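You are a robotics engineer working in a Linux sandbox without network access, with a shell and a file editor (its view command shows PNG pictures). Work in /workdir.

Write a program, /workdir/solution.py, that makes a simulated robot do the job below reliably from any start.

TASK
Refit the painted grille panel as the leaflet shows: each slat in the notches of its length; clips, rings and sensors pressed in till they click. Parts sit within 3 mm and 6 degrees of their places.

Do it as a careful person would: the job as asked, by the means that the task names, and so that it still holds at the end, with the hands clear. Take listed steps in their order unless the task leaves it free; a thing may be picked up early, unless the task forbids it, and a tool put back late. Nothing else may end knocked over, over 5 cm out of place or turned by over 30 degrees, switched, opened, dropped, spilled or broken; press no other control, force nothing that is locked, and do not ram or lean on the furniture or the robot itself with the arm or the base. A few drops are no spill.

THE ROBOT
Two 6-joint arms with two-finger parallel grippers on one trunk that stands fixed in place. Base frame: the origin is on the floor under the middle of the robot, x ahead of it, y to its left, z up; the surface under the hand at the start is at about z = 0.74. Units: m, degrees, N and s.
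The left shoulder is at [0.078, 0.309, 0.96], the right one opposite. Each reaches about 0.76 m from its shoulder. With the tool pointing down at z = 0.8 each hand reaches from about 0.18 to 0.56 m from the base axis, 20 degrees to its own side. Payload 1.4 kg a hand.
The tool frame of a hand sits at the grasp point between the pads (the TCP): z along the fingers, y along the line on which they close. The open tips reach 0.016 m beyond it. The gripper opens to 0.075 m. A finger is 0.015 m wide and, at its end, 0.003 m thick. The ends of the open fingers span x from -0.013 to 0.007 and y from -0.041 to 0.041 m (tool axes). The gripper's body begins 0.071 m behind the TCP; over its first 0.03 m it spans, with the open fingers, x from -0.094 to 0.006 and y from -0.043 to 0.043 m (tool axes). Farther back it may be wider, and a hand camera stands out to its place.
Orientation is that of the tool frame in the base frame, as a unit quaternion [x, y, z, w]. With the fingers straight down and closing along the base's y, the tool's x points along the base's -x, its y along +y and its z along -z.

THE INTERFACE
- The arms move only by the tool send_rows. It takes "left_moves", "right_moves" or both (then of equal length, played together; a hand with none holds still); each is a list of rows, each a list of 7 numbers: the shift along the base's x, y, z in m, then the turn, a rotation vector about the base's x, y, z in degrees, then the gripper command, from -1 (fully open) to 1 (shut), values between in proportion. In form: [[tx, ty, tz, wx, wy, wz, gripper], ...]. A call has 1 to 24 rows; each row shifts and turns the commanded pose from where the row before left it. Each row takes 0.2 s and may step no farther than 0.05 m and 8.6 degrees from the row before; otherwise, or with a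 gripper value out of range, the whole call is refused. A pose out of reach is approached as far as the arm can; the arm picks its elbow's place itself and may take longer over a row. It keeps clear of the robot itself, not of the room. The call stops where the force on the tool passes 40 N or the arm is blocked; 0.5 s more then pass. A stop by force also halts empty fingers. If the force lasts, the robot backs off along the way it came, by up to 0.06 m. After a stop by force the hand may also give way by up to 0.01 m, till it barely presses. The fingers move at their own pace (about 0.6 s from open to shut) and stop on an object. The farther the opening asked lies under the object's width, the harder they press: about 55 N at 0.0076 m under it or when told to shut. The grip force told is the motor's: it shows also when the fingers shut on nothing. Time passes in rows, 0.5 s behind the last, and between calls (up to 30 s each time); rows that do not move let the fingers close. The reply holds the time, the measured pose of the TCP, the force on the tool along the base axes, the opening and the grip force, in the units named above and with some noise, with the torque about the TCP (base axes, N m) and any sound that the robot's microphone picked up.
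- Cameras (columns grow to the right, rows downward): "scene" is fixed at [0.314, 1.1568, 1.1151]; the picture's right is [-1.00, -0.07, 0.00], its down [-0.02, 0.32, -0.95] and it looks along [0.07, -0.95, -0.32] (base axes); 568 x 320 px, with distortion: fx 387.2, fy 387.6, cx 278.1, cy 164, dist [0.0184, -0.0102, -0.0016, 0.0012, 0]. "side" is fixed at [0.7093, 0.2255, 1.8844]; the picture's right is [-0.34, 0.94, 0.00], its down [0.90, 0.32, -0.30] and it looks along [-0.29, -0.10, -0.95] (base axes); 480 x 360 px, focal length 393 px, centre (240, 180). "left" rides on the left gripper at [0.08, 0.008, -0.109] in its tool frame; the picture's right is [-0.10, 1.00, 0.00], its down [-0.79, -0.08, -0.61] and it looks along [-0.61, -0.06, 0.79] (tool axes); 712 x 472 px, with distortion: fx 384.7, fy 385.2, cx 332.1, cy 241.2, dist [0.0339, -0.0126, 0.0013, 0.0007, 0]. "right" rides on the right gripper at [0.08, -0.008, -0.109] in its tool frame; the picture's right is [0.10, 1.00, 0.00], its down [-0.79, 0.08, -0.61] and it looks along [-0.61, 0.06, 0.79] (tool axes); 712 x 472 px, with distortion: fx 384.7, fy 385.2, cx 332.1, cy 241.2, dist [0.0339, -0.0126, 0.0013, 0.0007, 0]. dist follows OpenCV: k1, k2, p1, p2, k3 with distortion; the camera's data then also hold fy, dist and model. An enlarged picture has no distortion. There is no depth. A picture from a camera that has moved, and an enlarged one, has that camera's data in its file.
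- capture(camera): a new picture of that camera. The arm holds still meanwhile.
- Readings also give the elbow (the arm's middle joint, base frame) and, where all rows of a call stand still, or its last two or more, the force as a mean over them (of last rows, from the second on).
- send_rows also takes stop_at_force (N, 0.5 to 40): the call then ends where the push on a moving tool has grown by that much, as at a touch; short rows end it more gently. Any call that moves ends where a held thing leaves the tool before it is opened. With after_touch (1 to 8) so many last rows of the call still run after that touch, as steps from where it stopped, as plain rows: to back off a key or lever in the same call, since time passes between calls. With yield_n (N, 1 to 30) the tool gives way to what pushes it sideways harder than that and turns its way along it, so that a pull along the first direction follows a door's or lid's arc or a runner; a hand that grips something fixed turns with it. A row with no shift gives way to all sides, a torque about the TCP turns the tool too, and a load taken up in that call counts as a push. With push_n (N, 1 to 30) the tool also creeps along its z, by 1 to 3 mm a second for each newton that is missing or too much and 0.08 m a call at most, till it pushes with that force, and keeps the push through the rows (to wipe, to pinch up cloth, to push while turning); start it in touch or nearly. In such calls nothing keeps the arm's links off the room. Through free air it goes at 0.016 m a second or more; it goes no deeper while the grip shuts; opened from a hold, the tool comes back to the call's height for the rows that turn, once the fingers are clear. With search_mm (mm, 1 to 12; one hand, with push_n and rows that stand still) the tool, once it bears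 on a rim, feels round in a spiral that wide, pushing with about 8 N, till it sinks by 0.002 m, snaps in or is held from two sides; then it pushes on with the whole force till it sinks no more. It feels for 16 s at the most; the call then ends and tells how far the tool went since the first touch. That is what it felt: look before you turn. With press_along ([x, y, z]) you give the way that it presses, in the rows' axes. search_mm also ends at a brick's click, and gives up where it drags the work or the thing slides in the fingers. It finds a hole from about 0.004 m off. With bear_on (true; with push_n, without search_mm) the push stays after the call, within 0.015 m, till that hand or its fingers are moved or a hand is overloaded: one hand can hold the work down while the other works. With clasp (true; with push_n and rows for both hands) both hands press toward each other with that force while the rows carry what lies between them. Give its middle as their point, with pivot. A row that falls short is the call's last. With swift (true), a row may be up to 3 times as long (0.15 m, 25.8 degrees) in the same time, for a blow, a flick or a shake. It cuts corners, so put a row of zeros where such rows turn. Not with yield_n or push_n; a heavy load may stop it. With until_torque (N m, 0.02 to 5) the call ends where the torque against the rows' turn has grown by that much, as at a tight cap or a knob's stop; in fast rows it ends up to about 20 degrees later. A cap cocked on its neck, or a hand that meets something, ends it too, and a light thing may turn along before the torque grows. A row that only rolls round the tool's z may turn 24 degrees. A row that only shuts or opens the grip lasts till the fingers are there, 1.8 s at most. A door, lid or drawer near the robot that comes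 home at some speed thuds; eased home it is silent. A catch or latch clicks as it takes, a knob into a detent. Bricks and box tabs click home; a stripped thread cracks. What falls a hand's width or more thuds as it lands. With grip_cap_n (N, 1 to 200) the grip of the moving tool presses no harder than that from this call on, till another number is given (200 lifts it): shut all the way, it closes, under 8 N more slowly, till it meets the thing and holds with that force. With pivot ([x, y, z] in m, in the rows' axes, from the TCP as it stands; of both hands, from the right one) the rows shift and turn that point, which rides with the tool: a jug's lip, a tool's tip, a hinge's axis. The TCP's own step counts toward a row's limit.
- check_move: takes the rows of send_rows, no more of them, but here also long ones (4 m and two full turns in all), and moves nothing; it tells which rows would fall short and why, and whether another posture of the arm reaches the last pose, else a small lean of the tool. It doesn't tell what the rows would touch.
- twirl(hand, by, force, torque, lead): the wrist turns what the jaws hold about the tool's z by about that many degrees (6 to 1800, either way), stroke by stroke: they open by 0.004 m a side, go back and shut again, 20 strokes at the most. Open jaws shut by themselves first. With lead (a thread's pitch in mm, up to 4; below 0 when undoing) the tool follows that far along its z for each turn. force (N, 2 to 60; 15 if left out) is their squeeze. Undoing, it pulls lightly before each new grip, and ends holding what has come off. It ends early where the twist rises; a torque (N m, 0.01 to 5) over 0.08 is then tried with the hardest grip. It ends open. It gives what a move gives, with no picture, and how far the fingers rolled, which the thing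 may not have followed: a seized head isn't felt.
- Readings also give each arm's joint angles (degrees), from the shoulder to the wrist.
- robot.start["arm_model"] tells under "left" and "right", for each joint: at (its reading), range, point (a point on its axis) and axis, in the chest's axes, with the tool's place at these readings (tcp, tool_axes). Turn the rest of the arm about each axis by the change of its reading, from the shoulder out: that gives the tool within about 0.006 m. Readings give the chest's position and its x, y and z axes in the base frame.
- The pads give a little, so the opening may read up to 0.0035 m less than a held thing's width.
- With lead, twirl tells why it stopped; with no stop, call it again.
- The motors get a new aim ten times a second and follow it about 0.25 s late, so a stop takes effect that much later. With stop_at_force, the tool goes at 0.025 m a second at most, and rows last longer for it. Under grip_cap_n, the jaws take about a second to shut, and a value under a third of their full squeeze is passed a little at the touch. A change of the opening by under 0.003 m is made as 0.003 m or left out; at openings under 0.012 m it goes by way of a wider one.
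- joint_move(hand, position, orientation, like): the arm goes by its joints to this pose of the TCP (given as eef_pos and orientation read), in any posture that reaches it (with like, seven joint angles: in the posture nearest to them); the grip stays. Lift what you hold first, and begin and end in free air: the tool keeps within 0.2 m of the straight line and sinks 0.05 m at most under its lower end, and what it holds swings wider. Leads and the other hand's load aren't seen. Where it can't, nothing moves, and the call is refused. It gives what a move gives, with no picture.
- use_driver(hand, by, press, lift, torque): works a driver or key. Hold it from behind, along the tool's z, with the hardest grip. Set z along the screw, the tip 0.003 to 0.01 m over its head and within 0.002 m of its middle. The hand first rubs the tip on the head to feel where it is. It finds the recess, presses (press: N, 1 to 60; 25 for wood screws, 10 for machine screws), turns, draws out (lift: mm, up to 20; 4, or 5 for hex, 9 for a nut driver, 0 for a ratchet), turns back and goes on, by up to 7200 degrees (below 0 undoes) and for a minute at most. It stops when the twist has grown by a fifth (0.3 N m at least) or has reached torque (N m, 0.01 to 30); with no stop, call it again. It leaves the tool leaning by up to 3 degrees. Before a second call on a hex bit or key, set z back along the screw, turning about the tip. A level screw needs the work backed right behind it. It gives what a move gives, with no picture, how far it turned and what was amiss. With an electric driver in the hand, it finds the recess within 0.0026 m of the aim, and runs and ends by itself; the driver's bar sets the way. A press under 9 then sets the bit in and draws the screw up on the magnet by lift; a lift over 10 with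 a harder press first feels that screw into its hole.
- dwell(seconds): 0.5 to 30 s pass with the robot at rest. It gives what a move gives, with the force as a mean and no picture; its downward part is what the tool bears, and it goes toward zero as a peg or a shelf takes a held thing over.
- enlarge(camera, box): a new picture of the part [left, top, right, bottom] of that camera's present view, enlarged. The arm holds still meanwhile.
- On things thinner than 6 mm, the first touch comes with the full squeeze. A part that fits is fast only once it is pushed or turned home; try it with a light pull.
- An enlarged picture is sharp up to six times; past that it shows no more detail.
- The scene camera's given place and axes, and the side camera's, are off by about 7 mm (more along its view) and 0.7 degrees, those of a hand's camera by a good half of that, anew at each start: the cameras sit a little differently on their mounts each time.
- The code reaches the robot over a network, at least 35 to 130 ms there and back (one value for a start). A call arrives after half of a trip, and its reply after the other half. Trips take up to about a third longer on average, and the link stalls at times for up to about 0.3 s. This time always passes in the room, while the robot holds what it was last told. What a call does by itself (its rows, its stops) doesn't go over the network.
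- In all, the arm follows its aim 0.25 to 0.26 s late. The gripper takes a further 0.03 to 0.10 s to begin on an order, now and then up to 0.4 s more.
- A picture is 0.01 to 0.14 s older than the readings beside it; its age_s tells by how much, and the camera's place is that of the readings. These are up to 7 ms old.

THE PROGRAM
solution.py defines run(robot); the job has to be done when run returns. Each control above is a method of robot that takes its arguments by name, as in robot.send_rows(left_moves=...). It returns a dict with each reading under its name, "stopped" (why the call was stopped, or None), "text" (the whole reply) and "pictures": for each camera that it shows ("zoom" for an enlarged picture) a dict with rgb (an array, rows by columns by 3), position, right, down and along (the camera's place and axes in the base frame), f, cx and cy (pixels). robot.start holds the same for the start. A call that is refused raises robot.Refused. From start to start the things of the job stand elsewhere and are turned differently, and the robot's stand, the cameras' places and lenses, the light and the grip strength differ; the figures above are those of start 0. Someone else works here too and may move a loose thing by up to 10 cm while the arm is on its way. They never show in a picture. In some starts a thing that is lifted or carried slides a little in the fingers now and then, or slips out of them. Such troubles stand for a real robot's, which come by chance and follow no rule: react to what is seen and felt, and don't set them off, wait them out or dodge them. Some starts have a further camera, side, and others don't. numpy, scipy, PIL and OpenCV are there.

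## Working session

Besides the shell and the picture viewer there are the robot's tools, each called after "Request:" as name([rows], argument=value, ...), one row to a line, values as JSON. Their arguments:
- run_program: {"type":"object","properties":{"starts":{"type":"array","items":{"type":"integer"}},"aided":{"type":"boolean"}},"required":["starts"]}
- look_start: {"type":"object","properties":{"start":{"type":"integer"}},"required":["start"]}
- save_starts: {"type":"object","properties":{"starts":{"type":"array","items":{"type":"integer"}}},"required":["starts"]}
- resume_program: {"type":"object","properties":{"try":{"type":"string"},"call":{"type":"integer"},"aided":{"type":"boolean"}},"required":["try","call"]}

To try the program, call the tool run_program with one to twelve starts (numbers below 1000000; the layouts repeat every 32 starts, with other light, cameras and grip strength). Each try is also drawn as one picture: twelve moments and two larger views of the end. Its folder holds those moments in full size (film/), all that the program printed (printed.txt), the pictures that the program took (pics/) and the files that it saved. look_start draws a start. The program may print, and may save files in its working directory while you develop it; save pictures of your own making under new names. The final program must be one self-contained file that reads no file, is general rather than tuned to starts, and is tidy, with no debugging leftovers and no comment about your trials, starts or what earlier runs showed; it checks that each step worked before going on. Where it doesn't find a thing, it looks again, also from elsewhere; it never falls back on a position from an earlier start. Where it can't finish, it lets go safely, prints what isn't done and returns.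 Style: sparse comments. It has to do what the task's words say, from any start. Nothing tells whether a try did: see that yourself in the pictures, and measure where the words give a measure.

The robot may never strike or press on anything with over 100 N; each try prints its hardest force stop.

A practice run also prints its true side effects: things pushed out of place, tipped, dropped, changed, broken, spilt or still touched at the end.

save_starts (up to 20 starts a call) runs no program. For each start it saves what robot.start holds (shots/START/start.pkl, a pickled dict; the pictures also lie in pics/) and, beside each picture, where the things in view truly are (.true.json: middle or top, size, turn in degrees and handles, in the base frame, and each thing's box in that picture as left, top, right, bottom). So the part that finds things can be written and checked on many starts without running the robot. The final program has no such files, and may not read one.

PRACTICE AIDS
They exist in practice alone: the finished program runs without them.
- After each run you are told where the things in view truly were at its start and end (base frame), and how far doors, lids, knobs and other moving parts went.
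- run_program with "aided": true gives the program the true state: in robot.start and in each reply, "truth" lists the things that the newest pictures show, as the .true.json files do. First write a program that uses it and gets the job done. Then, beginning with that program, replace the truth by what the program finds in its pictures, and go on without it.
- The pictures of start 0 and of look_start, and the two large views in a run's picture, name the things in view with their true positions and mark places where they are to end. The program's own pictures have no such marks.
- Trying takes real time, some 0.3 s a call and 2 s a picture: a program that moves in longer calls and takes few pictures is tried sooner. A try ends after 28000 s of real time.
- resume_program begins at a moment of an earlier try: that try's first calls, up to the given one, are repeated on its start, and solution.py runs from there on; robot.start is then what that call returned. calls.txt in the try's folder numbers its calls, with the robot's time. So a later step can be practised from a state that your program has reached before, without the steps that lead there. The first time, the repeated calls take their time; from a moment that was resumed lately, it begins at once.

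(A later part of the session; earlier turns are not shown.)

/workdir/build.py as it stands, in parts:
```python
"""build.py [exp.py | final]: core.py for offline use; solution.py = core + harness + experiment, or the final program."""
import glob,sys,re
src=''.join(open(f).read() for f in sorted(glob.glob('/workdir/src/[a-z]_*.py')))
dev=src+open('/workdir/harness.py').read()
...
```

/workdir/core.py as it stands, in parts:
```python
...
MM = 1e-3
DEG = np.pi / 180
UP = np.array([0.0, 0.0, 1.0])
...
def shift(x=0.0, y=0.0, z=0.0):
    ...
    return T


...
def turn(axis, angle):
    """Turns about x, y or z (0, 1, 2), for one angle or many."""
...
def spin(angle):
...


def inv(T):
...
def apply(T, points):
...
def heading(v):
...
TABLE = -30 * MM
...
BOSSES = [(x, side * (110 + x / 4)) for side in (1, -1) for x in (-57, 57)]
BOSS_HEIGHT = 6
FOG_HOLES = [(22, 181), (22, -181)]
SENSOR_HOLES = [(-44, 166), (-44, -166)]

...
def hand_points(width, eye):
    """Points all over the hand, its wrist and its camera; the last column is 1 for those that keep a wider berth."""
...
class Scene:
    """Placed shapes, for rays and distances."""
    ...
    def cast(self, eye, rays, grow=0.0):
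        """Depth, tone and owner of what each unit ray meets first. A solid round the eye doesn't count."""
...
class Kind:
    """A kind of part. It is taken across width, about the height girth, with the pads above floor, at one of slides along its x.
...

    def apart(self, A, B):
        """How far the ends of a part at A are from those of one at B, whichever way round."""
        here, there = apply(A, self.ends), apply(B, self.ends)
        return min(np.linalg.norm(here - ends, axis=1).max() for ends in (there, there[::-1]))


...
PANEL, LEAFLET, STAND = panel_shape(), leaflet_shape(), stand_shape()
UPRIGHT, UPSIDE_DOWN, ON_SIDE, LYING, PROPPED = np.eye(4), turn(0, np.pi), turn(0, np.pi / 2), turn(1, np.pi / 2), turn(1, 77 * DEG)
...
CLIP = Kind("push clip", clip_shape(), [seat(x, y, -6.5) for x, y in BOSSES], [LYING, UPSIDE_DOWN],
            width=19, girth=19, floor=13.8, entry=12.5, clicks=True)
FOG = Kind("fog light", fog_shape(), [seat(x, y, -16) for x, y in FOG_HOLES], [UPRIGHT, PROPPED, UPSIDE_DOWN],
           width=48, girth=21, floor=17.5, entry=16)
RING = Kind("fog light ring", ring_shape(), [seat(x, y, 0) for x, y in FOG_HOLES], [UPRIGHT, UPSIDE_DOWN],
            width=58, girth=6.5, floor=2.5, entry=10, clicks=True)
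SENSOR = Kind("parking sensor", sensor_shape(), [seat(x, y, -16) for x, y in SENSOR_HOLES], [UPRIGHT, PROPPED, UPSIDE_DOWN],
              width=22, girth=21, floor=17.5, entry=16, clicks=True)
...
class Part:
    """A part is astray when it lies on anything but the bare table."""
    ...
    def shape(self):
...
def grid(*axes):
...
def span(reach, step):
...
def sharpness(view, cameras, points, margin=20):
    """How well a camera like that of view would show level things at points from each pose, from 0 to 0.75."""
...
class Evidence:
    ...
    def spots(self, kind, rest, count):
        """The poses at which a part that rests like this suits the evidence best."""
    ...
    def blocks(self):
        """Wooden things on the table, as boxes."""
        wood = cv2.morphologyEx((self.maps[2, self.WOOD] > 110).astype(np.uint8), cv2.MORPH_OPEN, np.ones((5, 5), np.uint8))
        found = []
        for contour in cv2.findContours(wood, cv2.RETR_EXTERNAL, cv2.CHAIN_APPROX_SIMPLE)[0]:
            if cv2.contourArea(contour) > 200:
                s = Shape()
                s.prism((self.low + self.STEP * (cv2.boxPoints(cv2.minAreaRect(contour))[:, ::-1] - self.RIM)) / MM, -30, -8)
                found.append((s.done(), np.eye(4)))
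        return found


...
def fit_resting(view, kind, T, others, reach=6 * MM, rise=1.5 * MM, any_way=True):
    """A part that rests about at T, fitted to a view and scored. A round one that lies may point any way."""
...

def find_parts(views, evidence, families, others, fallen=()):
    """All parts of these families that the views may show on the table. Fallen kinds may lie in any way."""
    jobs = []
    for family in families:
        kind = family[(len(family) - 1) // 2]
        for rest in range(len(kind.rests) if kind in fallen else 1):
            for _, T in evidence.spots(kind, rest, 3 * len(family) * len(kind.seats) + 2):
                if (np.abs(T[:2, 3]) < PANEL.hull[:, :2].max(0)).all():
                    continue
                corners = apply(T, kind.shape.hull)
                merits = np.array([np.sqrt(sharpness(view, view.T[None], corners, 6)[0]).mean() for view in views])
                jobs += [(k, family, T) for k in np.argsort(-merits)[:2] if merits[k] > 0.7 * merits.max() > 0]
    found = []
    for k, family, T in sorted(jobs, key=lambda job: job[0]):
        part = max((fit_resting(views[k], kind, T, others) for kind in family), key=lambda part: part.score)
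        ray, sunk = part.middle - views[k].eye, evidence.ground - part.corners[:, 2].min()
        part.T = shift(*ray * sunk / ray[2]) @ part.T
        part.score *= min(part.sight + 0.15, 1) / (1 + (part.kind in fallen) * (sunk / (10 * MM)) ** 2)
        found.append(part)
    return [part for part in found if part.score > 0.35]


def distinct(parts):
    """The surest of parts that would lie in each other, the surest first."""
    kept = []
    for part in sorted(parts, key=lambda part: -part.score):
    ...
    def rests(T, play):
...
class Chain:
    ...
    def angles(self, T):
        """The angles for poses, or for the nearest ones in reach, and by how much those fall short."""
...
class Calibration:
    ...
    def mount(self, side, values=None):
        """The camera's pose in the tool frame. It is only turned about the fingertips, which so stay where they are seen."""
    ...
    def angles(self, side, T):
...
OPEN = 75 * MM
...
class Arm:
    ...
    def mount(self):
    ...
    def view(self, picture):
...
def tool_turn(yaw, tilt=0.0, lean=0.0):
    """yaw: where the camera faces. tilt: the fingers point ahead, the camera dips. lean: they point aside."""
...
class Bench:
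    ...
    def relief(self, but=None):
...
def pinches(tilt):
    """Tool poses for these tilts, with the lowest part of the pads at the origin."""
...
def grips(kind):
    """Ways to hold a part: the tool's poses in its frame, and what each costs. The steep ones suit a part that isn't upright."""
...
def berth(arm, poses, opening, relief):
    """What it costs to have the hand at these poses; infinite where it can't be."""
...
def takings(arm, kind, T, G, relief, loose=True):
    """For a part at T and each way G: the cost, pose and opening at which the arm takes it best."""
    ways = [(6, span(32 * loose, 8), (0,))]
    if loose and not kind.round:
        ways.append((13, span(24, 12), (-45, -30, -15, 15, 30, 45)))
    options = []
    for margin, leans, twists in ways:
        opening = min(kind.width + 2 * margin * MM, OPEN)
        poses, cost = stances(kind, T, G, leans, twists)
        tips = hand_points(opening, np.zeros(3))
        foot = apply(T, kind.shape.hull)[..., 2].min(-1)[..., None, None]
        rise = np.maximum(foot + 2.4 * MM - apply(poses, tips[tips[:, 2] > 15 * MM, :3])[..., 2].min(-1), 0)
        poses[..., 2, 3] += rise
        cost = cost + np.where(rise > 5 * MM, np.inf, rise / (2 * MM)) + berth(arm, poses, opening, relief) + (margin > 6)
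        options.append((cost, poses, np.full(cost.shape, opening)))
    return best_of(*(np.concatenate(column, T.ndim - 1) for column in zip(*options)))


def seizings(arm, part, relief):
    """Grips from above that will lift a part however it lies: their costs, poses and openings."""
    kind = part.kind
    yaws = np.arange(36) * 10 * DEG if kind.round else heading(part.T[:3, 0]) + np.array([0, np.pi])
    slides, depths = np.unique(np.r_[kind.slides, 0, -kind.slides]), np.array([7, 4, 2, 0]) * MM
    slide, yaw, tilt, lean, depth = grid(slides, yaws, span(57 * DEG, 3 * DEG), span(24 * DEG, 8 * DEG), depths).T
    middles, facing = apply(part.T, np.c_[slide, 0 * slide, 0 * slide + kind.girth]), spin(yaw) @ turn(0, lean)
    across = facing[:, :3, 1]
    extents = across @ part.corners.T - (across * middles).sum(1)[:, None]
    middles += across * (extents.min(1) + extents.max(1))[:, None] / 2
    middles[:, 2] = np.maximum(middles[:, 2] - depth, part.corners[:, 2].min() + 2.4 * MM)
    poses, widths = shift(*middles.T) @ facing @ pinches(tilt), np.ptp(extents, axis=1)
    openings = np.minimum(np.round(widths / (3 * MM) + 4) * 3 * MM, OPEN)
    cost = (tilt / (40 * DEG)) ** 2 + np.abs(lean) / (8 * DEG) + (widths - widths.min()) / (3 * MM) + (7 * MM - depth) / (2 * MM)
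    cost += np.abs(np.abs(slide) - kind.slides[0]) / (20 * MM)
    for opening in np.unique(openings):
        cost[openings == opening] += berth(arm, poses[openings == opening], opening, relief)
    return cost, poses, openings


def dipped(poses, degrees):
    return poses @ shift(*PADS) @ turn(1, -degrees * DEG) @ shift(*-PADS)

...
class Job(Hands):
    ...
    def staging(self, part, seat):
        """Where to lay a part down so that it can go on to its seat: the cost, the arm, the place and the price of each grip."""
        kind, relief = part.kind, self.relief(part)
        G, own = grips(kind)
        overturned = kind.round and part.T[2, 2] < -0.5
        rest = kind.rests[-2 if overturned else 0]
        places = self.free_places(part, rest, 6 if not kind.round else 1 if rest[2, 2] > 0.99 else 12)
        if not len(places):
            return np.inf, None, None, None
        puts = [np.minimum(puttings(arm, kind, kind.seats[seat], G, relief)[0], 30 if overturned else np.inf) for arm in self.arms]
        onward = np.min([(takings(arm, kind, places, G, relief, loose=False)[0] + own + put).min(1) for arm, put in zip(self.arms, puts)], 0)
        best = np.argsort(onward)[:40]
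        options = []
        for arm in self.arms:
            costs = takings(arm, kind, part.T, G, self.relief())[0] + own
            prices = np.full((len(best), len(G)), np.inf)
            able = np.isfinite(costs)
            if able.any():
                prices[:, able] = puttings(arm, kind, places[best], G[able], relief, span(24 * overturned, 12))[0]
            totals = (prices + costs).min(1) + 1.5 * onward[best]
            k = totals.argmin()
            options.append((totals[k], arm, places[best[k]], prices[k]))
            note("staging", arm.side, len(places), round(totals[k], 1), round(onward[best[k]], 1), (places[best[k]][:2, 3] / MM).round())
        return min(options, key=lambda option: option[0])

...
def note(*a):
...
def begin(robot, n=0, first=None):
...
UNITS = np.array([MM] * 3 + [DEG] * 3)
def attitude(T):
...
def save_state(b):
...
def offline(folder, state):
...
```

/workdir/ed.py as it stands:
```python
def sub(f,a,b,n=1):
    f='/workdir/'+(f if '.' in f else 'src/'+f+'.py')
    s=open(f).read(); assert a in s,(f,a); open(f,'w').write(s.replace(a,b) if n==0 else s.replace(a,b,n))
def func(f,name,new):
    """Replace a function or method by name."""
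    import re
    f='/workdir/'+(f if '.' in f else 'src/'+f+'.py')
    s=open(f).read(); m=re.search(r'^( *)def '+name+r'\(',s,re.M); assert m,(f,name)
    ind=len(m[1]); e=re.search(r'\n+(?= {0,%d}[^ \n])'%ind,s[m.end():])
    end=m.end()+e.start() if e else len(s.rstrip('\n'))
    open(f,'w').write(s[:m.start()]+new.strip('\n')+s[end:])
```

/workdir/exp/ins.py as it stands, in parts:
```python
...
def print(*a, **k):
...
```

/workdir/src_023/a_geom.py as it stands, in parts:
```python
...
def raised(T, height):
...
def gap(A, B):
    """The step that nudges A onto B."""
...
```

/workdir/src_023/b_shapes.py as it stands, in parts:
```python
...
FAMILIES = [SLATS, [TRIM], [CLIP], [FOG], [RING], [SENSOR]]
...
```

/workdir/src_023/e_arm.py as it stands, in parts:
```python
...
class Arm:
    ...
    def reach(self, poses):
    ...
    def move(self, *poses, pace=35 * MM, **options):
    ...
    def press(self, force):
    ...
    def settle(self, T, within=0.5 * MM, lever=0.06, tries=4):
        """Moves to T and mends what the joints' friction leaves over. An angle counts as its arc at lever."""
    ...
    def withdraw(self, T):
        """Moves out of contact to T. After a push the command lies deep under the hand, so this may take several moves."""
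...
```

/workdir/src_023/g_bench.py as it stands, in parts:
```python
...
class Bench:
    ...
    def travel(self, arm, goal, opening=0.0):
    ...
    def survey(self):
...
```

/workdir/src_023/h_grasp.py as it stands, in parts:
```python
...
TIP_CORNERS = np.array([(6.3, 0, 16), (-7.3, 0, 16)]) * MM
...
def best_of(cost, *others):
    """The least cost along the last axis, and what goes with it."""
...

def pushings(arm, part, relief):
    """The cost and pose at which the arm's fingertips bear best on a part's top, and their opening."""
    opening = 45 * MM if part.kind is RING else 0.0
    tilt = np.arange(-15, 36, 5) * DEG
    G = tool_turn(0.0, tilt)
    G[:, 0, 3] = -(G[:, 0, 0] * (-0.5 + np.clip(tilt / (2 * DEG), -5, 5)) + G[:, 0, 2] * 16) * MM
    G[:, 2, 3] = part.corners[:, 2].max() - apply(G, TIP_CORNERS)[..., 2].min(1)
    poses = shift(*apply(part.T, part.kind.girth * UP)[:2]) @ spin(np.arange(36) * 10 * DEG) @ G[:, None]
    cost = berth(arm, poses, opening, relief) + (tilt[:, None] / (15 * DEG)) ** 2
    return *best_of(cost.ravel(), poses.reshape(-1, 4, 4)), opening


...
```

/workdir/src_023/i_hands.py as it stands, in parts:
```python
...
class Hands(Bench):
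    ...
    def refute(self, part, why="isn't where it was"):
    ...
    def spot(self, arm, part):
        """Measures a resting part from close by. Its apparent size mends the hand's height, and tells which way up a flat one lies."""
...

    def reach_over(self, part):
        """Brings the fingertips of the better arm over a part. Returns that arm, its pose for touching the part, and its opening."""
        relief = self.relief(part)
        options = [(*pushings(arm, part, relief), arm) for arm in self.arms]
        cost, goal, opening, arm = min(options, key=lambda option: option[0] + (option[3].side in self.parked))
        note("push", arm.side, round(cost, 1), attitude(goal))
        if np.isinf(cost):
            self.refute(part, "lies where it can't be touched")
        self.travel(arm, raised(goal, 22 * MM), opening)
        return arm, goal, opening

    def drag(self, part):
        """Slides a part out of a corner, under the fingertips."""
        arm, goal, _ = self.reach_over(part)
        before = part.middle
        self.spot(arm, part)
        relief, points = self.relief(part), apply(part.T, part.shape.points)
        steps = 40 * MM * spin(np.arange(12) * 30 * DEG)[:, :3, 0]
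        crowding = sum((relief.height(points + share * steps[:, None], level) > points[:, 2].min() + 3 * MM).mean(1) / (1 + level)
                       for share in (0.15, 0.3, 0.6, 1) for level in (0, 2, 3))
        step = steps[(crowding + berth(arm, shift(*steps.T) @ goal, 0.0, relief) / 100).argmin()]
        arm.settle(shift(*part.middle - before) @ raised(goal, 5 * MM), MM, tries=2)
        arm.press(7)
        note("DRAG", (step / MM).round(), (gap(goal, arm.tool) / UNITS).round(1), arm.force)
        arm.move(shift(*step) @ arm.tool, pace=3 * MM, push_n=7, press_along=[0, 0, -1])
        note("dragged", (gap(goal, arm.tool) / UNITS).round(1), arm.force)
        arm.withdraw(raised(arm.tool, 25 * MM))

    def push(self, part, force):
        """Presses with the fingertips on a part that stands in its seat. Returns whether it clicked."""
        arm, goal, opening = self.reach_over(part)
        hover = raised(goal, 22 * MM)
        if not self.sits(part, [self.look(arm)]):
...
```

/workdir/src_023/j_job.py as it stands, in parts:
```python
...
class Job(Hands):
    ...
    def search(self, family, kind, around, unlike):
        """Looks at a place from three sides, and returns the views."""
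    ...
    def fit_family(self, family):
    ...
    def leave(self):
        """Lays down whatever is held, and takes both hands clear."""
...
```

```bash
cd /workdir && cat > tmp/st.py <<'EOF'
import glob,re,collections
st=collections.defaultdict(list)
for f in sorted(glob.glob('runs/0[12]*/log.txt')):
    last=None
    for l in open(f):
        m=re.search(r'take \w+ push clip cost ([\d.]+) tilt \((-?\d+), (-?\d+), (-?\d+)\)',l)
        if m: last=(int(m[2]),abs(int(m[3])),float(m[1]))
        elif ' take ' in l: last=None
        m=re.search(r'gripped ([\d.]+)',l)
        if m and last:
            st[last[1]//4*4].append((float(m[1]),last[0],f.split('/')[1])); last=None
for k in sorted(st):
    w=[x[0] for x in st[k]]
    print(k,len(w),'ok',sum(14.5<x<19.4 for x in w),[x for x in st[k] if not 14.5<x[0]<19.4][:30])
EOF
python3 tmp/st.py; grep -n "rests" src/*.py | cut -c1-170; grep -c "" runs/022_start160/log.txt; grep -h "take.*fog light cost" runs/02[02]*/log.txt | awk '{print $9,$10,$11,$12}' | sort -t'(' -k2 -n | tail -5
```

```text
0 381 ok 360 [(19.5, -35, '013_start3'), (20.8, -7, '014_start3207'), (0.0, 6, '019_start102'), (0.0, 36, '019_start102'), (0.0, 51, '019_start102'), (0.0, 27, '019_start102'), (0.0, 30, '019_start102'), (0.0, 12, '019_start102'), (24.6, 30, '019_start106'), (0.0, 39, '019_start97'), (24.0, 48, '020_start102'), (27.4, 39, '020_start3201'), (0.0, 30, '020_start3201'), (0.0, 30, '020_start3201'), (0.0, 0, '020_start3202'), (0.0, 24, '020_start3204'), (0.0, 18, '020_start3204'), (0.0, 36, '020_start3204'), (0.0, 30, '020_start3204'), (0.0, 39, '020_start3204'), (0.0, 33, '020_start3204')]
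8 20 ok 15 [(0.0, 6, '019_start102'), (0.0, 26, '020_start3201'), (0.0, 36, '020_start3204'), (0.0, 15, '020_start3204'), (0.0, -3, '020_start3204')]
12 1 ok 0 [(0.0, -31, '014_start4')]
16 23 ok 19 [(0.0, 26, '019_start102'), (12.4, 20, '019_start102'), (0.0, 32, '019_start102'), (0.0, 26, '020_start3204')]
src/b_shapes.py:295:    Lengths are in mm. The first of its rests is the usual one."""
src/b_shapes.py:297:    def __init__(self, name, shape, seats, rests, width, girth, floor, entry, slides=(0,), slant=0, clicks=False):
src/b_shapes.py:302:        self.rests = [self.grounded(T) for T in rests]
src/d_search.py:110:        """The poses at which a part that rests like this suits the evidence best."""
src/d_search.py:125:            T = shift(*(self.low + self.STEP * cell), self.ground) @ spin(best_yaw[tuple(cell)]) @ kind.rests[rest]
src/d_search.py:146:        return [0.0] if abs(kind.rests[rest][2, 2]) > 0.99 else np.arange(16) * np.pi / 8
src/d_search.py:147:    return np.arange(0, 180 if abs(kind.rests[rest][2, 2]) > 0.99 else 360, 2 if kind in SLATS else 3) * DEG
src/d_search.py:153:    T = kind.rests[rest]
src/d_search.py:180:    """A part that rests about at T, fitted to a view and scored. A round one that lies may point any way."""
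src/d_search.py:220:        for rest in range(len(kind.rests) if kind in fallen else 1):
src/d_search.py:286:    def rests(T, play):
src/d_search.py:294:        for rest in range(len(kind.rests)):
src/d_search.py:298:    guesses = [T for _, T in sorted(guesses, key=lambda guess: -guess[0]) if rests(T, 6 * MM)]
src/d_search.py:305:        if fit.count > 40 and (rests(fit.T, 3.5 * MM) or any(kind.apart(fit.T, seat) < kind.entry / 2 for seat in seats)):
src/j_job.py:34:        rest = kind.rests[-2 if overturned else 0]
601
tilt (57, 0, 0)
tilt (57, 0, 96)
tilt (58, 0, -1)
tilt (58, 0, 60)
tilt (59, 0, 90)
```

```bash
cd /workdir && cat > tmp/e1.py <<'EOF'
import sys; sys.path.insert(0,'/workdir')
from ed import *
sub('b_shapes','''    def apart(self, A, B):''','''    def foot(self, T):
        """The height of what a part at T rests on. An upright clip hangs by its head."""
        return apply(T, self.shape.hull)[..., 2].min(-1) + 13.5 * MM * (self is CLIP) * (T[..., 2, 2] > 0.95)

    def apart(self, A, B):''')
sub('b_shapes','''FOG = Kind(''','''IN_BLOCK = shift(0, 0, BLOCK_HEIGHT * MM - CLIP.foot(UPRIGHT))
CLIP.rests.append(IN_BLOCK)
FOG = Kind(''')
sub('b_shapes','''BOSS_HEIGHT = 6
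''','''BOSS_HEIGHT = 6
BLOCK_HEIGHT = 17
''')
sub('d_search','''        wood = cv2.morphologyEx((self.maps[2, self.WOOD] > 110).astype(np.uint8), cv2.MORPH_OPEN, np.ones((5, 5), np.uint8))
''','''        wood = (self.maps[2, self.WOOD] > 110).astype(np.uint8)
        for operation, size in ((cv2.MORPH_OPEN, 3), (cv2.MORPH_CLOSE, 15), (cv2.MORPH_OPEN, 5)):
            wood = cv2.morphologyEx(wood, operation, np.ones((size, size), np.uint8))
''')
sub('d_search','''/ MM, -30, -8)''','''/ MM, -30, BLOCK_HEIGHT - 30)''')
func('d_search','find_parts','''
def find_parts(views, evidence, families, others, fallen=()):
    """All parts of these families that the views may show on the table or in the clip block. Fallen kinds may lie in any way."""
    jobs, scene = [], Scene(others)
    for family in families:
        kind = family[(len(family) - 1) // 2]
        for rest, lie in enumerate(kind.rests):
            if rest and kind not in fallen and lie is not IN_BLOCK:
                continue
            for _, T in evidence.spots(kind, rest, 3 * len(family) * len(kind.seats) + 2):
                supported = lie is not IN_BLOCK or abs(1 - scene.cast(T[:3, 3] + UP, -UP[None])[0][0] + T[2, 3] - kind.foot(T)) < MM
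                if (np.abs(T[:2, 3]) < PANEL.hull[:, :2].max(0)).all() or not supported:
                    continue
                corners = apply(T, kind.shape.hull)
                merits = np.array([np.sqrt(sharpness(view, view.T[None], corners, 6)[0]).mean() for view in views])
                jobs += [(k, family, T, lie) for k in np.argsort(-merits)[:2] if merits[k] > 0.7 * merits.max() > 0]
    found = []
    for k, family, T, lie in sorted(jobs, key=lambda job: job[0]):
        part = max((fit_resting(views[k], kind, T, others) for kind in family), key=lambda part: part.score)
        ray, sunk = part.middle - views[k].eye, part.kind.foot(T) - part.kind.foot(part.T)
        part.T, part.astray = shift(*ray * sunk / ray[2]) @ part.T, lie is IN_BLOCK
        part.score *= min(part.sight + 0.15, 1) / (1 + (part.kind in fallen) * (sunk / (10 * MM)) ** 2)
        found.append(part)
    return [part for part in found if part.score > 0.35]
''')
sub('j_job','''kind.rests[-2 if overturned else 0]''','''kind.rests[overturned and kind in (FOG, SENSOR)]''')
sub('j_job','''overturned = kind.round and part.T[2, 2] < -0.5''','''overturned = bool(kind.round and part.T[2, 2] < -0.5)''')
sub('h_grasp','''    ways = [(6, span(32 * loose, 8), (0,))]''','''    ways = [(6, span((8 if kind in (CLIP, SENSOR) else 32) * loose, 8), (0,))]''')
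sub('h_grasp','''        foot = apply(T, kind.shape.hull)[..., 2].min(-1)[..., None, None]
        rise = np.maximum(foot + 2.4 * MM''','''        rise = np.maximum(kind.foot(T)[..., None, None] + 2.4 * MM''')
func('h_grasp','seizings','''
def seizings(arm, part, relief):
    """Grips from above that will lift a part however it lies: their costs, poses and openings."""
    kind = part.kind
    yaws = np.arange(36) * 10 * DEG if kind.round else heading(part.T[:3, 0]) + np.array([0, np.pi])
    slides, depths = np.unique(np.r_[kind.slides, 0, -kind.slides]), np.array([7, 4, 2, 0]) * MM
    leans = span((42 if kind.round else 24) * DEG, 6 * DEG)
    slide, yaw, tilt, lean, depth = grid(slides, yaws, span(63 * DEG, 3 * DEG), leans, depths).T
    facing = spin(yaw) @ turn(0, lean)
    across, up = facing[:, :3, 1], facing[:, :3, 2]
    tips = apply(part.T, np.c_[slide, 0 * slide, 0 * slide + kind.girth]) - up * depth[:, None]
    tips[:, 2] = np.maximum(tips[:, 2], kind.foot(part.T) + 2.4 * MM)
    extents, heights = (axis @ part.corners.T - (axis * tips).sum(1)[:, None] for axis in (across, up))
    low, high = (sign * np.where(heights > -2 * MM, sign * extents, 0).max(1) for sign in (-1, 1))
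    poses, widths = shift(*(tips + across * (low + high)[:, None] / 2).T) @ facing @ pinches(tilt), high - low
    openings = np.minimum(np.round(widths / (3 * MM) + 4) * 3 * MM, OPEN)
    cost = (tilt / (40 * DEG)) ** 2 + np.abs(lean) / (8 * DEG) + np.abs(widths - kind.width) / (3 * MM) + (7 * MM - depth) / (2 * MM)
    cost += np.abs(np.abs(slide) - kind.slides[0]) / (20 * MM)
    for opening in np.unique(openings):
        cost[openings == opening] += berth(arm, poses[openings == opening], opening, relief)
    return cost, poses, openings
''')
EOF
python3 tmp/e1.py; python3 build.py; cat > tmp/t21.py <<'EOF'
import sys,time; sys.path.insert(0,'/workdir')
from core import *
b=offline('runs/022_start165',50)
b.parts=[]; b.blocks=[]; b.fixed=None
arm=b.arms[0]
base=arm.base
for kind,yaws in ((SENSOR,[0]),(FOG,[0]),(RING,[0]),(CLIP,[0,45,90,135,180])):
  for yaw in yaws:
    for r in (0.68,0.70,0.715,0.725,0.735,0.745,0.755):
        a=25*DEG
        T=shift(base[0]+r*np.cos(a),base[1]+r*np.sin(a),TABLE)@spin(a+yaw*DEG)@kind.rests[0]
        p=Part(kind,T); b.parts=[p]
        G,own=grips(kind)
        c,poses,op=takings(arm,kind,T,G,b.relief()); c=c+own
        k=c.argmin(); t=time.time()
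        cs,ps,os_=seizings(arm,p,b.relief()); j=cs.argmin()
        if np.isinf(cs[j]): print(kind.name,yaw,r,'none'); break
        print(kind.name,yaw,r,'take',round(c[k],1),attitude(poses[k]),'| seize',round(cs[j],1),attitude(ps[j]),(apply(inv(ps[j]),apply(T,kind.girth*UP))/MM).round(1),round(os_[j]/MM),(arm.calibration.angles('left',ps[j])[0]/DEG).round(),round(time.time()-t,1))
EOF
python3 tmp/t21.py
```

```text
parking sensor 0 0.68 take 1.7 (48, 0, 25) | seize 1.9 (51, 0, 30) [ 0.3  0.  12.3] 33 [24. 73. 35. 16. -4. -8.] 0.6
parking sensor 0 0.7 take 2.0 (54, 0, 25) | seize 2.1 (54, 0, 20) [ 0.1 -0.  12.6] 33 [26. 78. 28. 16.  6. -0.] 0.3
parking sensor 0 0.715 take 2.5 (57, 0, 25) | seize 4.9 (57, 6, 11) [ 2.5  0.1 14.5] 36 [24. 81. 24. 13.  2.  4.] 0.3
parking sensor 0 0.725 take inf (-54, 0, 25) | seize 7.5 (48, 24, -29) [ 0.1  0.2 12.6] 36 [24. 85. 17. 16.  8. 30.] 0.3
parking sensor 0 0.735 take inf (-54, 0, 25) | seize 10.2 (47, 30, -48) [ 5.9  0.2 16.7] 36 [26. 84. 21.  9. 17. 40.] 0.2
parking sensor 0 0.745 take inf (-54, 0, 25) | seize 11.3 (43, 36, -52) [ 4.2  0.3 15.6] 36 [25. 87. 18.  7. 14. 44.] 0.3
parking sensor 0 0.755 take inf (-54, 0, 25) | seize 13.7 (39, 42, -56) [ 5.9  1.  16.7] 33 [24. 90. 14.  5. 11. 48.] 0.3
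fog light 0 0.68 take 1.7 (48, 0, 25) | seize 1.7 (48, 0, 20) [ 0.4  0.  12.1] 60 [25. 76. 27. 24.  5.  0.] 0.5
fog light 0 0.7 take 2.0 (54, 0, 25) | seize 2.1 (54, 0, 20) [ 0.1 -0.  12.6] 60 [26. 78. 28. 16.  6. -0.] 0.3
fog light 0 0.715 take 2.5 (57, 0, 25) | seize 4.1 (57, 0, 20) [ 2.5  0.  14.5] 60 [26. 81. 22. 15.  6. -1.] 0.3
fog light 0 0.725 take inf (-54, 0, 25) | seize 8.5 (53, 18, -15) [ 4.2  0.2 15.6] 60 [24. 83. 20. 13.  3. 19.] 0.3
fog light 0 0.735 take inf (-54, 0, 25) | seize 11.1 (50, 24, -32) [ 4.2  1.3 15.6] 57 [25. 86. 14. 14. 10. 29.] 0.3
fog light 0 0.745 none
fog light ring 0 0.68 take 1.6 (48, 0, 25) | seize 1.7 (48, 0, 20) [ 2.6  0.  14. ] 69 [25. 77. 27. 23.  5.  0.] 0.3
fog light ring 0 0.7 take 2.9 (51, 0, 25) | seize 3.1 (51, 0, 20) [ 2.5  0.  14.2] 69 [25. 84. 16. 25.  5. -0.] 0.3
fog light ring 0 0.715 none
push clip 0 0.68 take 2.2 (51, 0, 25) | seize 2.1 (51, 0, 30) [ 0.3 -0.  12.3] 33 [24. 77. 30. 17. -4. -8.] 0.4
push clip 0 0.7 take inf (36, 8, -161) | seize 5.2 (54, 0, 20) [ 4.2  0.  15.5] 33 [26. 82. 21. 19.  6. -0.] 0.3
push clip 0 0.715 none
push clip 45 0.68 take inf (36, 8, -116) | seize 2.7 (51, 0, 40) [ 0.3  0.3 12.3] 33 [ 22.  78.  28.  20. -13. -15.] 0.4
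push clip 45 0.7 take inf (36, 8, -116) | seize 6.4 (54, 0, 30) [ 4.2  1.7 15.5] 36 [24. 81. 22. 18. -4. -7.] 0.4
push clip 45 0.715 take inf (36, 8, -116) | seize 10.6 (45, -24, 77) [ 5.7  0.1 16.7] 33 [ 26.  86.  14.  20.  -4. -37.] 0.3
push clip 45 0.725 none
push clip 90 0.68 take inf (36, 8, -71) | seize 3.9 (48, 0, 20) [ 0.4  6.2 12.1] 39 [25. 77. 27. 22.  5.  0.] 0.4
push clip 90 0.7 take inf (36, 8, -71) | seize 5.1 (51, 0, 20) [ 0.3  6.2 12.3] 39 [26. 83. 16. 24.  5. -0.] 0.3
push clip 90 0.715 take inf (36, 8, -71) | seize 8.9 (45, -24, 77) [ 5.7  0.1 16.7] 30 [ 26.  83.  20.  17.  -3. -37.] 0.3
push clip 90 0.725 none
push clip 135 0.68 take inf (36, 8, -26) | seize 2.5 (48, 0, 10) [ 0.4  0.3 12.1] 33 [28. 77. 27. 24. 14.  8.] 0.3
push clip 135 0.7 take inf (36, 8, -26) | seize 3.7 (51, 0, 20) [ 0.3  1.7 12.3] 36 [26. 81. 22. 21.  6.  0.] 0.5
push clip 135 0.715 take inf (36, 8, -26) | seize 7.4 (54, 6, 2) [ 4.2  0.3 15.5] 33 [27. 85. 15. 22. 11. 11.] 0.4
push clip 135 0.725 take inf (36, 8, -26) | seize 10.0 (50, 18, -23) [ 5.8  0.1 16.7] 33 [26. 86. 14. 20. 12. 26.] 0.3
push clip 135 0.735 none
push clip 180 0.68 take 4.7 (51, 0, 25) | seize 1.9 (48, 0, 30) [ 0.4  0.  12.1] 33 [24. 75. 32. 20. -4. -8.] 0.3
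push clip 180 0.7 take 4.7 (51, 0, 25) | seize 2.2 (51, 0, 20) [ 0.3 -0.  12.3] 33 [26. 80. 24. 20.  5. -0.] 0.4
push clip 180 0.715 take inf (36, 8, 19) | seize 5.6 (54, 0, 20) [ 4.2 -0.  15.5] 33 [26. 83. 18. 20.  6. -0.] 0.4
push clip 180 0.725 take inf (36, 8, 19) | seize 9.3 (50, 18, -13) [ 5.8 -0.  16.7] 33 [23. 84. 17. 17.  2. 19.] 0.5
push clip 180 0.735 none
```

```bash
cd /workdir && cat > tmp/t22.py <<'EOF'
import sys,time; sys.path.insert(0,'/workdir')
from core import *
b=offline('runs/022_start165',50)
arm=b.arms[0]; ch=arm.chain
pts=hand_points(0.036,arm.mount[:3,3])
print((arm.mount[:3,3]/MM).round(1))
for h in (0.021,):
 for xt,zt in ((-0.5,12),(2.5,12),(2.5,13.5)):
  for lean in (0,12,18,24,30,36,42,48):
   res=[]
   for sgn in (1,-1):
    yaw,tilt=grid(np.arange(-100,101,4)*DEG,np.arange(0,70,1)*DEG).T
    R=spin(yaw)@turn(0,sgn*lean*DEG)@tool_turn(0,tilt)@shift(-xt*MM,0,-zt*MM)
    z=(apply(R,pts[:,:3])[...,2]+h-5*MM*pts[:,3]).min(1)
    R=R[z>0.8*MM]
    out=[]
    for el in (13,5):
        best=0
        for r in np.arange(0.70,0.78,0.001):
            q,short=ch.angles(shift(ch.base[0]+r,ch.base[1],0.74+h)@R)
            ok=(short<=0)&(q[:,2]>=el*DEG)&(np.abs(q[:,5])<113*DEG)
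            if ok.any(): best=r; k=np.argmax(ok); TT=R[k]
        out.append(round(float(best),3))
    res.append((out,attitude(TT)))
   print(h,xt,zt,lean,res)
EOF
python3 tmp/t22.py
```

```text
[  86.5    2.8 -114. ]
0.021 -0.5 12 0 [([0.717, 0.72], (56, 0, 0)), ([0.717, 0.72], (56, 0, 0))]
0.021 -0.5 12 12 [([0.717, 0.72], (53, 12, -33)), ([0.717, 0.72], (53, -12, 25))]
0.021 -0.5 12 18 [([0.722, 0.725], (51, 18, -44)), ([0.719, 0.722], (50, -18, 39))]
0.021 -0.5 12 24 [([0.728, 0.73], (48, 24, -58)), ([0.725, 0.728], (48, -24, 53))]
0.021 -0.5 12 30 [([0.734, 0.737], (45, 30, -64)), ([0.732, 0.735], (44, -30, 63))]
0.021 -0.5 12 36 [([0.741, 0.743], (42, 36, -76)), ([0.737, 0.74], (40, -36, 70))]
0.021 -0.5 12 42 [([0.747, 0.75], (37, 42, -84)), ([0.745, 0.748], (36, -42, 82))]
0.021 -0.5 12 48 [([0.732, 0.735], (20, 48, -92)), ([0.732, 0.735], (20, -48, 88))]
0.021 2.5 12 0 [([0.715, 0.718], (56, 0, -4)), ([0.715, 0.718], (56, 0, -4))]
0.021 2.5 12 12 [([0.719, 0.722], (54, 12, -29)), ([0.719, 0.722], (54, -12, 29))]
0.021 2.5 12 18 [([0.723, 0.726], (52, 18, -45)), ([0.721, 0.723], (51, -18, 40))]
0.021 2.5 12 24 [([0.729, 0.732], (49, 24, -55)), ([0.726, 0.729], (48, -24, 50))]
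0.021 2.5 12 30 [([0.735, 0.738], (46, 30, -69)), ([0.731, 0.734], (44, -30, 63))]
0.021 2.5 12 36 [([0.74, 0.743], (42, 36, -76)), ([0.739, 0.741], (41, -36, 71))]
0.021 2.5 12 42 [([0.748, 0.751], (38, 42, -85)), ([0.746, 0.749], (37, -42, 79))]
0.021 2.5 12 48 [([0.754, 0.757], (34, 48, -88)), ([0.752, 0.755], (33, -48, 86))]
0.021 2.5 13.5 0 [([0.719, 0.722], (57, 0, -4)), ([0.719, 0.722], (57, 0, -4))]
0.021 2.5 13.5 12 [([0.72, 0.723], (54, 12, -33)), ([0.72, 0.723], (54, -12, 29))]
0.021 2.5 13.5 18 [([0.724, 0.727], (52, 18, -45)), ([0.722, 0.725], (51, -18, 44))]
0.021 2.5 13.5 24 [([0.73, 0.733], (49, 24, -55)), ([0.728, 0.731], (48, -24, 54))]
0.021 2.5 13.5 30 [([0.736, 0.739], (46, 30, -69)), ([0.734, 0.737], (45, -30, 64))]
0.021 2.5 13.5 36 [([0.743, 0.746], (42, 36, -77)), ([0.74, 0.743], (41, -36, 71))]
0.021 2.5 13.5 42 [([0.75, 0.752], (38, 42, -85)), ([0.747, 0.75], (37, -42, 79))]
0.021 2.5 13.5 48 [([0.755, 0.758], (34, 48, -92)), ([0.754, 0.757], (33, -48, 86))]
```

```bash
cd /workdir && cat > tmp/e2.py <<'EOF'
import sys; sys.path.insert(0,'/workdir')
from ed import *
sub('h_grasp','np.array([7, 4, 2, 0]) * MM','np.array([7, 5, 3, 0]) * MM')
sub('h_grasp','''(7 * MM - depth) / (2 * MM)''','''((7 * MM - depth) / (2 * MM)) ** 2''')
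func('h_grasp','pushings','''
def pushings(arm, part, relief, dragging):
    """The cost and pose at which the arm's fingertips bear best on a part's top, and their opening. A ring is dragged by its hole."""
    ring = part.kind is RING
    opening = 45 * MM * (ring and not dragging)
    yaw, tilt, lean = grid(np.arange(36) * 10, np.arange(-15, 36 + 20 * dragging, 5), span(54 * dragging, 6)).T * DEG
    G = tool_turn(0.0, tilt)
    G[:, 0, 3] = -(G[:, 0, 0] * (-0.5 + np.clip(tilt / (2 * DEG), -5, 5)) + G[:, 0, 2] * 16) * MM
    G[:, 2, 3] = -apply(G, TIP_CORNERS)[..., 2].min(1)
    height = part.corners[:, 2].max() - 8 * MM * (ring and dragging)
    poses = shift(*apply(part.T, part.kind.girth * UP)[:2], height) @ spin(yaw) @ turn(0, lean) @ G
    cost = berth(arm, poses, opening, relief) + (tilt ** 2 + lean ** 2) / ((15 + 15 * dragging) * DEG) ** 2
    return *best_of(cost, poses), opening
''')
func('i_hands','reach_over','''
    def reach_over(self, part, dragging=False):
        """Brings the fingertips of the better arm over a part. Returns that arm, its pose for touching the part, and its opening."""
        relief = self.relief(part)
        options = [(*pushings(arm, part, relief, dragging), arm) for arm in self.arms]
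        cost, goal, opening, arm = min(options, key=lambda option: option[0] + (option[3].side in self.parked))
        note("push", arm.side, round(cost, 1), attitude(goal))
        if np.isinf(cost):
            self.refute(part, "lies where it can't be touched")
        self.travel(arm, raised(goal, (30 if dragging else 22) * MM), opening)
        return arm, goal, opening
''')
func('i_hands','drag','''
    def drag(self, part):
        """Slides a part out of a corner or nearer to the robot, under the fingertips."""
        arm = self.reach_over(part, True)[0]
        self.spot(arm, part)
        arm, goal, _ = self.reach_over(part, True)
        self.spot(arm, part)
        relief, points = self.relief(part), apply(part.T, part.shape.points)
        steps = 60 * MM * spin(np.arange(12) * 30 * DEG)[:, :3, 0]
        crowding = sum((relief.height(points + share * steps[:, None], level) > points[:, 2].min() + 3 * MM).mean(1) / (1 + level)
                       for share in (0.1, 0.2, 0.5, 1) for level in (0, 2, 3))
        ends = shift(*steps.T) @ goal
        step = steps[(crowding + berth(arm, ends, 0.0, relief) / 100 + arm.reach(ends)).argmin()]
        above = np.r_[apply(part.T, part.kind.girth * UP)[:2], part.corners[:, 2].max() + 5 * MM]
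        arm.settle(shift(*above - apply(goal, TIP_CORNERS).mean(0)) @ goal, MM, tries=2)
        arm.press(7)
        note("DRAG", (step / MM).round(), (gap(goal, arm.tool) / UNITS).round(1), arm.force)
        arm.move(shift(*step) @ arm.tool, pace=3 * MM, push_n=7, press_along=[0, 0, -1])
        note("dragged", (gap(goal, arm.tool) / UNITS).round(1), arm.force)
        arm.withdraw(raised(arm.tool, 25 * MM))
''')
EOF
python3 tmp/e2.py; grep -n "def span" -A4 src/a_geom.py; grep -n "seizings" src/*.py
```

```text
src/h_grasp.py:83:def seizings(arm, part, relief):
src/i_hands.py:91:                cost, poses, openings = seizings(arm, part, self.relief())
src/j_job.py:67:        costs = [seizings(arm, part, self.relief())[0].min() for arm in self.arms]
```

```bash
cd /workdir && cat > tmp/e3.py <<'EOF'
import sys; sys.path.insert(0,'/workdir')
from ed import *
func('i_hands','drag','''
    def drag(self, part):
        """Slides a part out of a corner or nearer to the robot, under the fingertips."""
        arm, goal, _ = self.reach_over(part, dragging=True)
        before = part.middle
        self.spot(arm, part)
        relief, points = self.relief(part), apply(part.T, part.shape.points)
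        steps = 60 * MM * spin(np.arange(12) * 30 * DEG)[:, :3, 0]
        crowding = sum((relief.height(points + share * steps[:, None], level) > points[:, 2].min() + 3 * MM).mean(1) / (1 + level)
                       for share in (0.1, 0.2, 0.5, 1) for level in (0, 2, 3))
        ends = shift(*steps.T) @ goal
        step = steps[(crowding + berth(arm, ends, 0.0, relief) / 100 + arm.reach(ends)).argmin()]
        arm.settle(shift(*part.middle - before) @ raised(goal, (11 if part.kind is RING else 5) * MM), MM, tries=2)
        arm.press(7)
        note("DRAG", (step / MM).round(), (gap(goal, arm.tool) / UNITS).round(1), arm.force)
        arm.move(shift(*step) @ arm.tool, pace=3 * MM, push_n=7, press_along=[0, 0, -1])
        note("dragged", (gap(goal, arm.tool) / UNITS).round(1), arm.force)
        arm.withdraw(raised(arm.tool, 25 * MM))
''')
sub('i_hands','''cost, poses, openings = seizings(arm, part, self.relief())''','''cost, poses, openings = seizings(arm, part, self.relief(part.kind.round and part))''')
sub('j_job','''seizings(arm, part, self.relief())[0]''','''seizings(arm, part, self.relief(part.kind.round and part))[0]''')
EOF
python3 tmp/e3.py; python3 build.py; sed -i 's/cs,ps,os_=seizings(arm,p,b.relief())/cs,ps,os_=seizings(arm,p,b.relief(p))/; s/if np.isinf(cs\[j\]): print(kind.name,yaw,r,.none.); break/pc,pp,_=pushings(arm,p,b.relief(p),True)\n        if np.isinf(cs[j]): print(kind.name,yaw,r,"none; drag",round(pc,1),attitude(pp)); continue/' tmp/t21.py; python3 tmp/t21.py; grep -n "^def span" -A4 src/*.py
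```

```text
parking sensor 0 0.68 take 1.7 (48, 0, 25) | seize 1.5 (48, 0, 20) [ 0.4  0.  12.1] 33 [25. 76. 27. 24.  5.  0.] 0.7
parking sensor 0 0.7 take 2.0 (54, 0, 25) | seize 1.9 (54, 0, 20) [ 0.1 -0.  12.6] 33 [26. 78. 28. 16.  6. -0.] 0.5
parking sensor 0 0.715 take 2.5 (57, 0, 25) | seize 3.4 (57, 0, 20) [ 1.7  0.  14. ] 33 [26. 81. 22. 15.  6. -1.] 0.4
parking sensor 0 0.725 take inf (-54, 0, 25) | seize 6.1 (44, 30, -45) [ 0.1  0.3 12.6] 36 [26. 82. 24. 10. 15. 40.] 0.3
parking sensor 0 0.735 take inf (-54, 0, 25) | seize 6.8 (41, 36, -49) [ 0.1  0.3 12.6] 36 [25. 84. 22.  7. 11. 44.] 0.3
parking sensor 0 0.745 take inf (-54, 0, 25) | seize 7.8 (37, 42, -53) [ 0.1  0.3 12.6] 33 [24. 88. 18.  5.  8. 48.] 0.4
parking sensor 0 0.755 take inf (-54, 0, 25) | seize 21.3 (39, 42, -56) [ 5.9  1.  16.7] 33 [24. 90. 14.  5. 11. 48.] 0.3
fog light 0 0.68 take 1.7 (48, 0, 25) | seize 1.5 (48, 0, 20) [ 0.4  0.  12.1] 60 [25. 76. 27. 24.  5.  0.] 0.5
fog light 0 0.7 take 2.0 (54, 0, 25) | seize 1.9 (54, 0, 20) [ 0.1 -0.  12.6] 60 [26. 78. 28. 16.  6. -0.] 0.4
fog light 0 0.715 take 2.5 (57, 0, 25) | seize 3.4 (57, 0, 20) [ 1.7  0.  14. ] 60 [26. 81. 22. 15.  6. -1.] 0.4
fog light 0 0.725 take inf (-54, 0, 25) | seize 6.0 (48, 24, -29) [ 0.1  0.3 12.6] 60 [24. 85. 17. 16.  8. 30.] 0.5
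fog light 0 0.735 take inf (-54, 0, 25) | seize 13.2 (44, 30, -45) [ 3.4  2.3 14.9] 54 [25. 87. 14. 15. 14. 40.] 0.3
fog light 0 0.745 take inf (-54, 0, 25) | seize 22.4 (43, 36, -52) [ 5.9  2.9 16.7] 51 [25. 86. 20.  6. 14. 44.] 0.3
fog light 0 0.755 none; drag 5.8 (25, 54, -69)
fog light ring 0 0.68 take 1.6 (48, 0, 25) | seize 1.5 (48, 0, 20) [ 2.6  0.  14. ] 69 [25. 77. 27. 23.  5.  0.] 0.4
fog light ring 0 0.7 take 2.9 (51, 0, 25) | seize 2.9 (51, 0, 20) [ 2.5  0.  14.2] 69 [25. 84. 16. 25.  5. -0.] 0.3
fog light ring 0 0.715 none; drag 2.6 (0, 48, -80)
fog light ring 0 0.725 none; drag 2.8 (-7, 48, -83)
fog light ring 0 0.735 none; drag 3.4 (-3, 54, -76)
fog light ring 0 0.745 none; drag 5.1 (14, 54, -71)
fog light ring 0 0.755 none; drag inf (-9, -54, -12)
push clip 0 0.68 take 2.2 (51, 0, 25) | seize 1.9 (51, 0, 30) [ 0.3 -0.  12.3] 33 [24. 77. 30. 17. -4. -8.] 0.5
push clip 0 0.7 take inf (36, 8, -161) | seize 6.5 (54, 0, 20) [ 3.4  0.  14.9] 33 [26. 82. 20. 18.  6. -0.] 0.4
push clip 0 0.715 none; drag 2.7 (-3, 48, -76)
push clip 0 0.725 none; drag 3.2 (0, 54, -80)
push clip 0 0.735 none; drag 3.7 (-9, 54, -78)
push clip 0 0.745 none; drag 5.6 (22, 54, -64)
push clip 0 0.755 none; drag inf (-9, -54, -12)
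push clip 45 0.68 take inf (36, 8, -116) | seize 2.5 (51, 0, 40) [ 0.3  0.3 12.3] 33 [ 22.  78.  28.  20. -13. -15.] 0.4
push clip 45 0.7 take inf (36, 8, -116) | seize 7.7 (54, 0, 30) [ 3.4  1.7 14.9] 36 [24. 81. 22. 17. -4. -7.] 0.4
push clip 45 0.715 take inf (36, 8, -116) | seize 19.1 (45, -24, 77) [ 5.7  0.1 16.7] 33 [ 26.  86.  14.  20.  -4. -37.] 0.3
push clip 45 0.725 none; drag 3.1 (-10, 48, -79)
push clip 45 0.735 none; drag 3.5 (-6, 54, -82)
push clip 45 0.745 none; drag 5.3 (20, 54, -70)
push clip 45 0.755 none; drag 6.9 (27, 54, -64)
push clip 90 0.68 take inf (36, 8, -71) | seize 3.7 (48, 0, 20) [ 0.4  6.2 12.1] 39 [25. 77. 27. 22.  5.  0.] 0.4
push clip 90 0.7 take inf (36, 8, -71) | seize 4.9 (51, 0, 20) [ 0.3  6.2 12.3] 39 [26. 83. 16. 24.  5. -0.] 0.4
push clip 90 0.715 take inf (36, 8, -71) | seize 17.4 (45, -24, 77) [ 5.7  0.1 16.7] 30 [ 26.  83.  20.  17.  -3. -37.] 0.4
push clip 90 0.725 none; drag 2.8 (-7, 48, -83)
push clip 90 0.735 none; drag 3.3 (0, 54, -80)
push clip 90 0.745 none; drag 4.1 (-9, 54, -78)
push clip 90 0.755 none; drag 6.1 (25, 54, -69)
push clip 135 0.68 take inf (36, 8, -26) | seize 2.3 (48, 0, 10) [ 0.4  0.3 12.1] 33 [28. 77. 27. 24. 14.  8.] 0.4
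push clip 135 0.7 take inf (36, 8, -26) | seize 3.5 (51, 0, 20) [ 0.3  1.7 12.3] 36 [26. 81. 22. 21.  6.  0.] 0.4
push clip 135 0.715 take inf (36, 8, -26) | seize 8.8 (54, 0, 20) [ 3.4  1.7 14.9] 36 [26. 85. 15. 21.  6. -0.] 0.5
push clip 135 0.725 take inf (36, 8, -26) | seize 18.5 (50, 18, -23) [ 5.8  0.1 16.7] 33 [26. 86. 14. 20. 12. 26.] 0.4
push clip 135 0.735 none; drag 3.1 (-10, 48, -79)
push clip 135 0.745 none; drag 3.6 (-6, 54, -82)
push clip 135 0.755 none; drag 5.4 (22, 54, -64)
push clip 180 0.68 take 4.7 (51, 0, 25) | seize 1.7 (48, 0, 30) [ 0.4  0.  12.1] 33 [24. 75. 32. 20. -4. -8.] 0.6
push clip 180 0.7 take 4.7 (51, 0, 25) | seize 2.0 (51, 0, 20) [ 0.3 -0.  12.3] 33 [26. 80. 24. 20.  5. -0.] 0.4
push clip 180 0.715 take inf (36, 8, 19) | seize 6.9 (54, 0, 20) [ 3.4 -0.  14.9] 33 [26. 83. 18. 20.  6. -0.] 0.4
push clip 180 0.725 take inf (36, 8, 19) | seize 17.8 (50, 18, -13) [ 5.8 -0.  16.7] 33 [23. 84. 17. 17.  2. 19.] 0.3
push clip 180 0.735 none; drag 3.0 (-10, 48, -79)
push clip 180 0.745 none; drag 3.4 (-6, 54, -82)
push clip 180 0.755 none; drag 5.0 (-9, 54, -88)
src/c_vision.py:180:def span(reach, step):
src/c_vision.py-181-    return np.arange(-round(reach / step), round(reach / step) + 1) * step
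src/c_vision.py-182-
src/c_vision.py-183-
src/c_vision.py-184-def edge_scores(view, shape, T, poses, others=(), spread=2):
```

```bash
cd /workdir && sed -i 's/self.relief(part.kind.round and part)/self.relief(part if part.kind.round else None)/' src/i_hands.py src/j_job.py && cat > exp/far.py <<'EOF'
START = int(_os.getcwd().split("start")[-1]) if "start" in _os.getcwd() else 0


def run(robot):
    robot = begin(robot)
    job = Job(robot)
    try:
        job.survey()
        save_state(job)
        for k in {17: (3, 4, 5), 26: (3, 4), 19: (2,), 20: (2,)}[START % 32]:
            try:
                job.fit_family(FAMILIES[k])
            except Trouble as trouble:
                note("FAILED", trouble)
                print("FAILED", trouble)
                job.leave()
    except Exception:
        note(_tb.format_exc())
        print("EXC")
    job.leave()
EOF
grep -n "save_state" src/*.py; python3 build.py exp/far.py
```

```text
src/j_job.py:160:            save_state(self)  # dev
```

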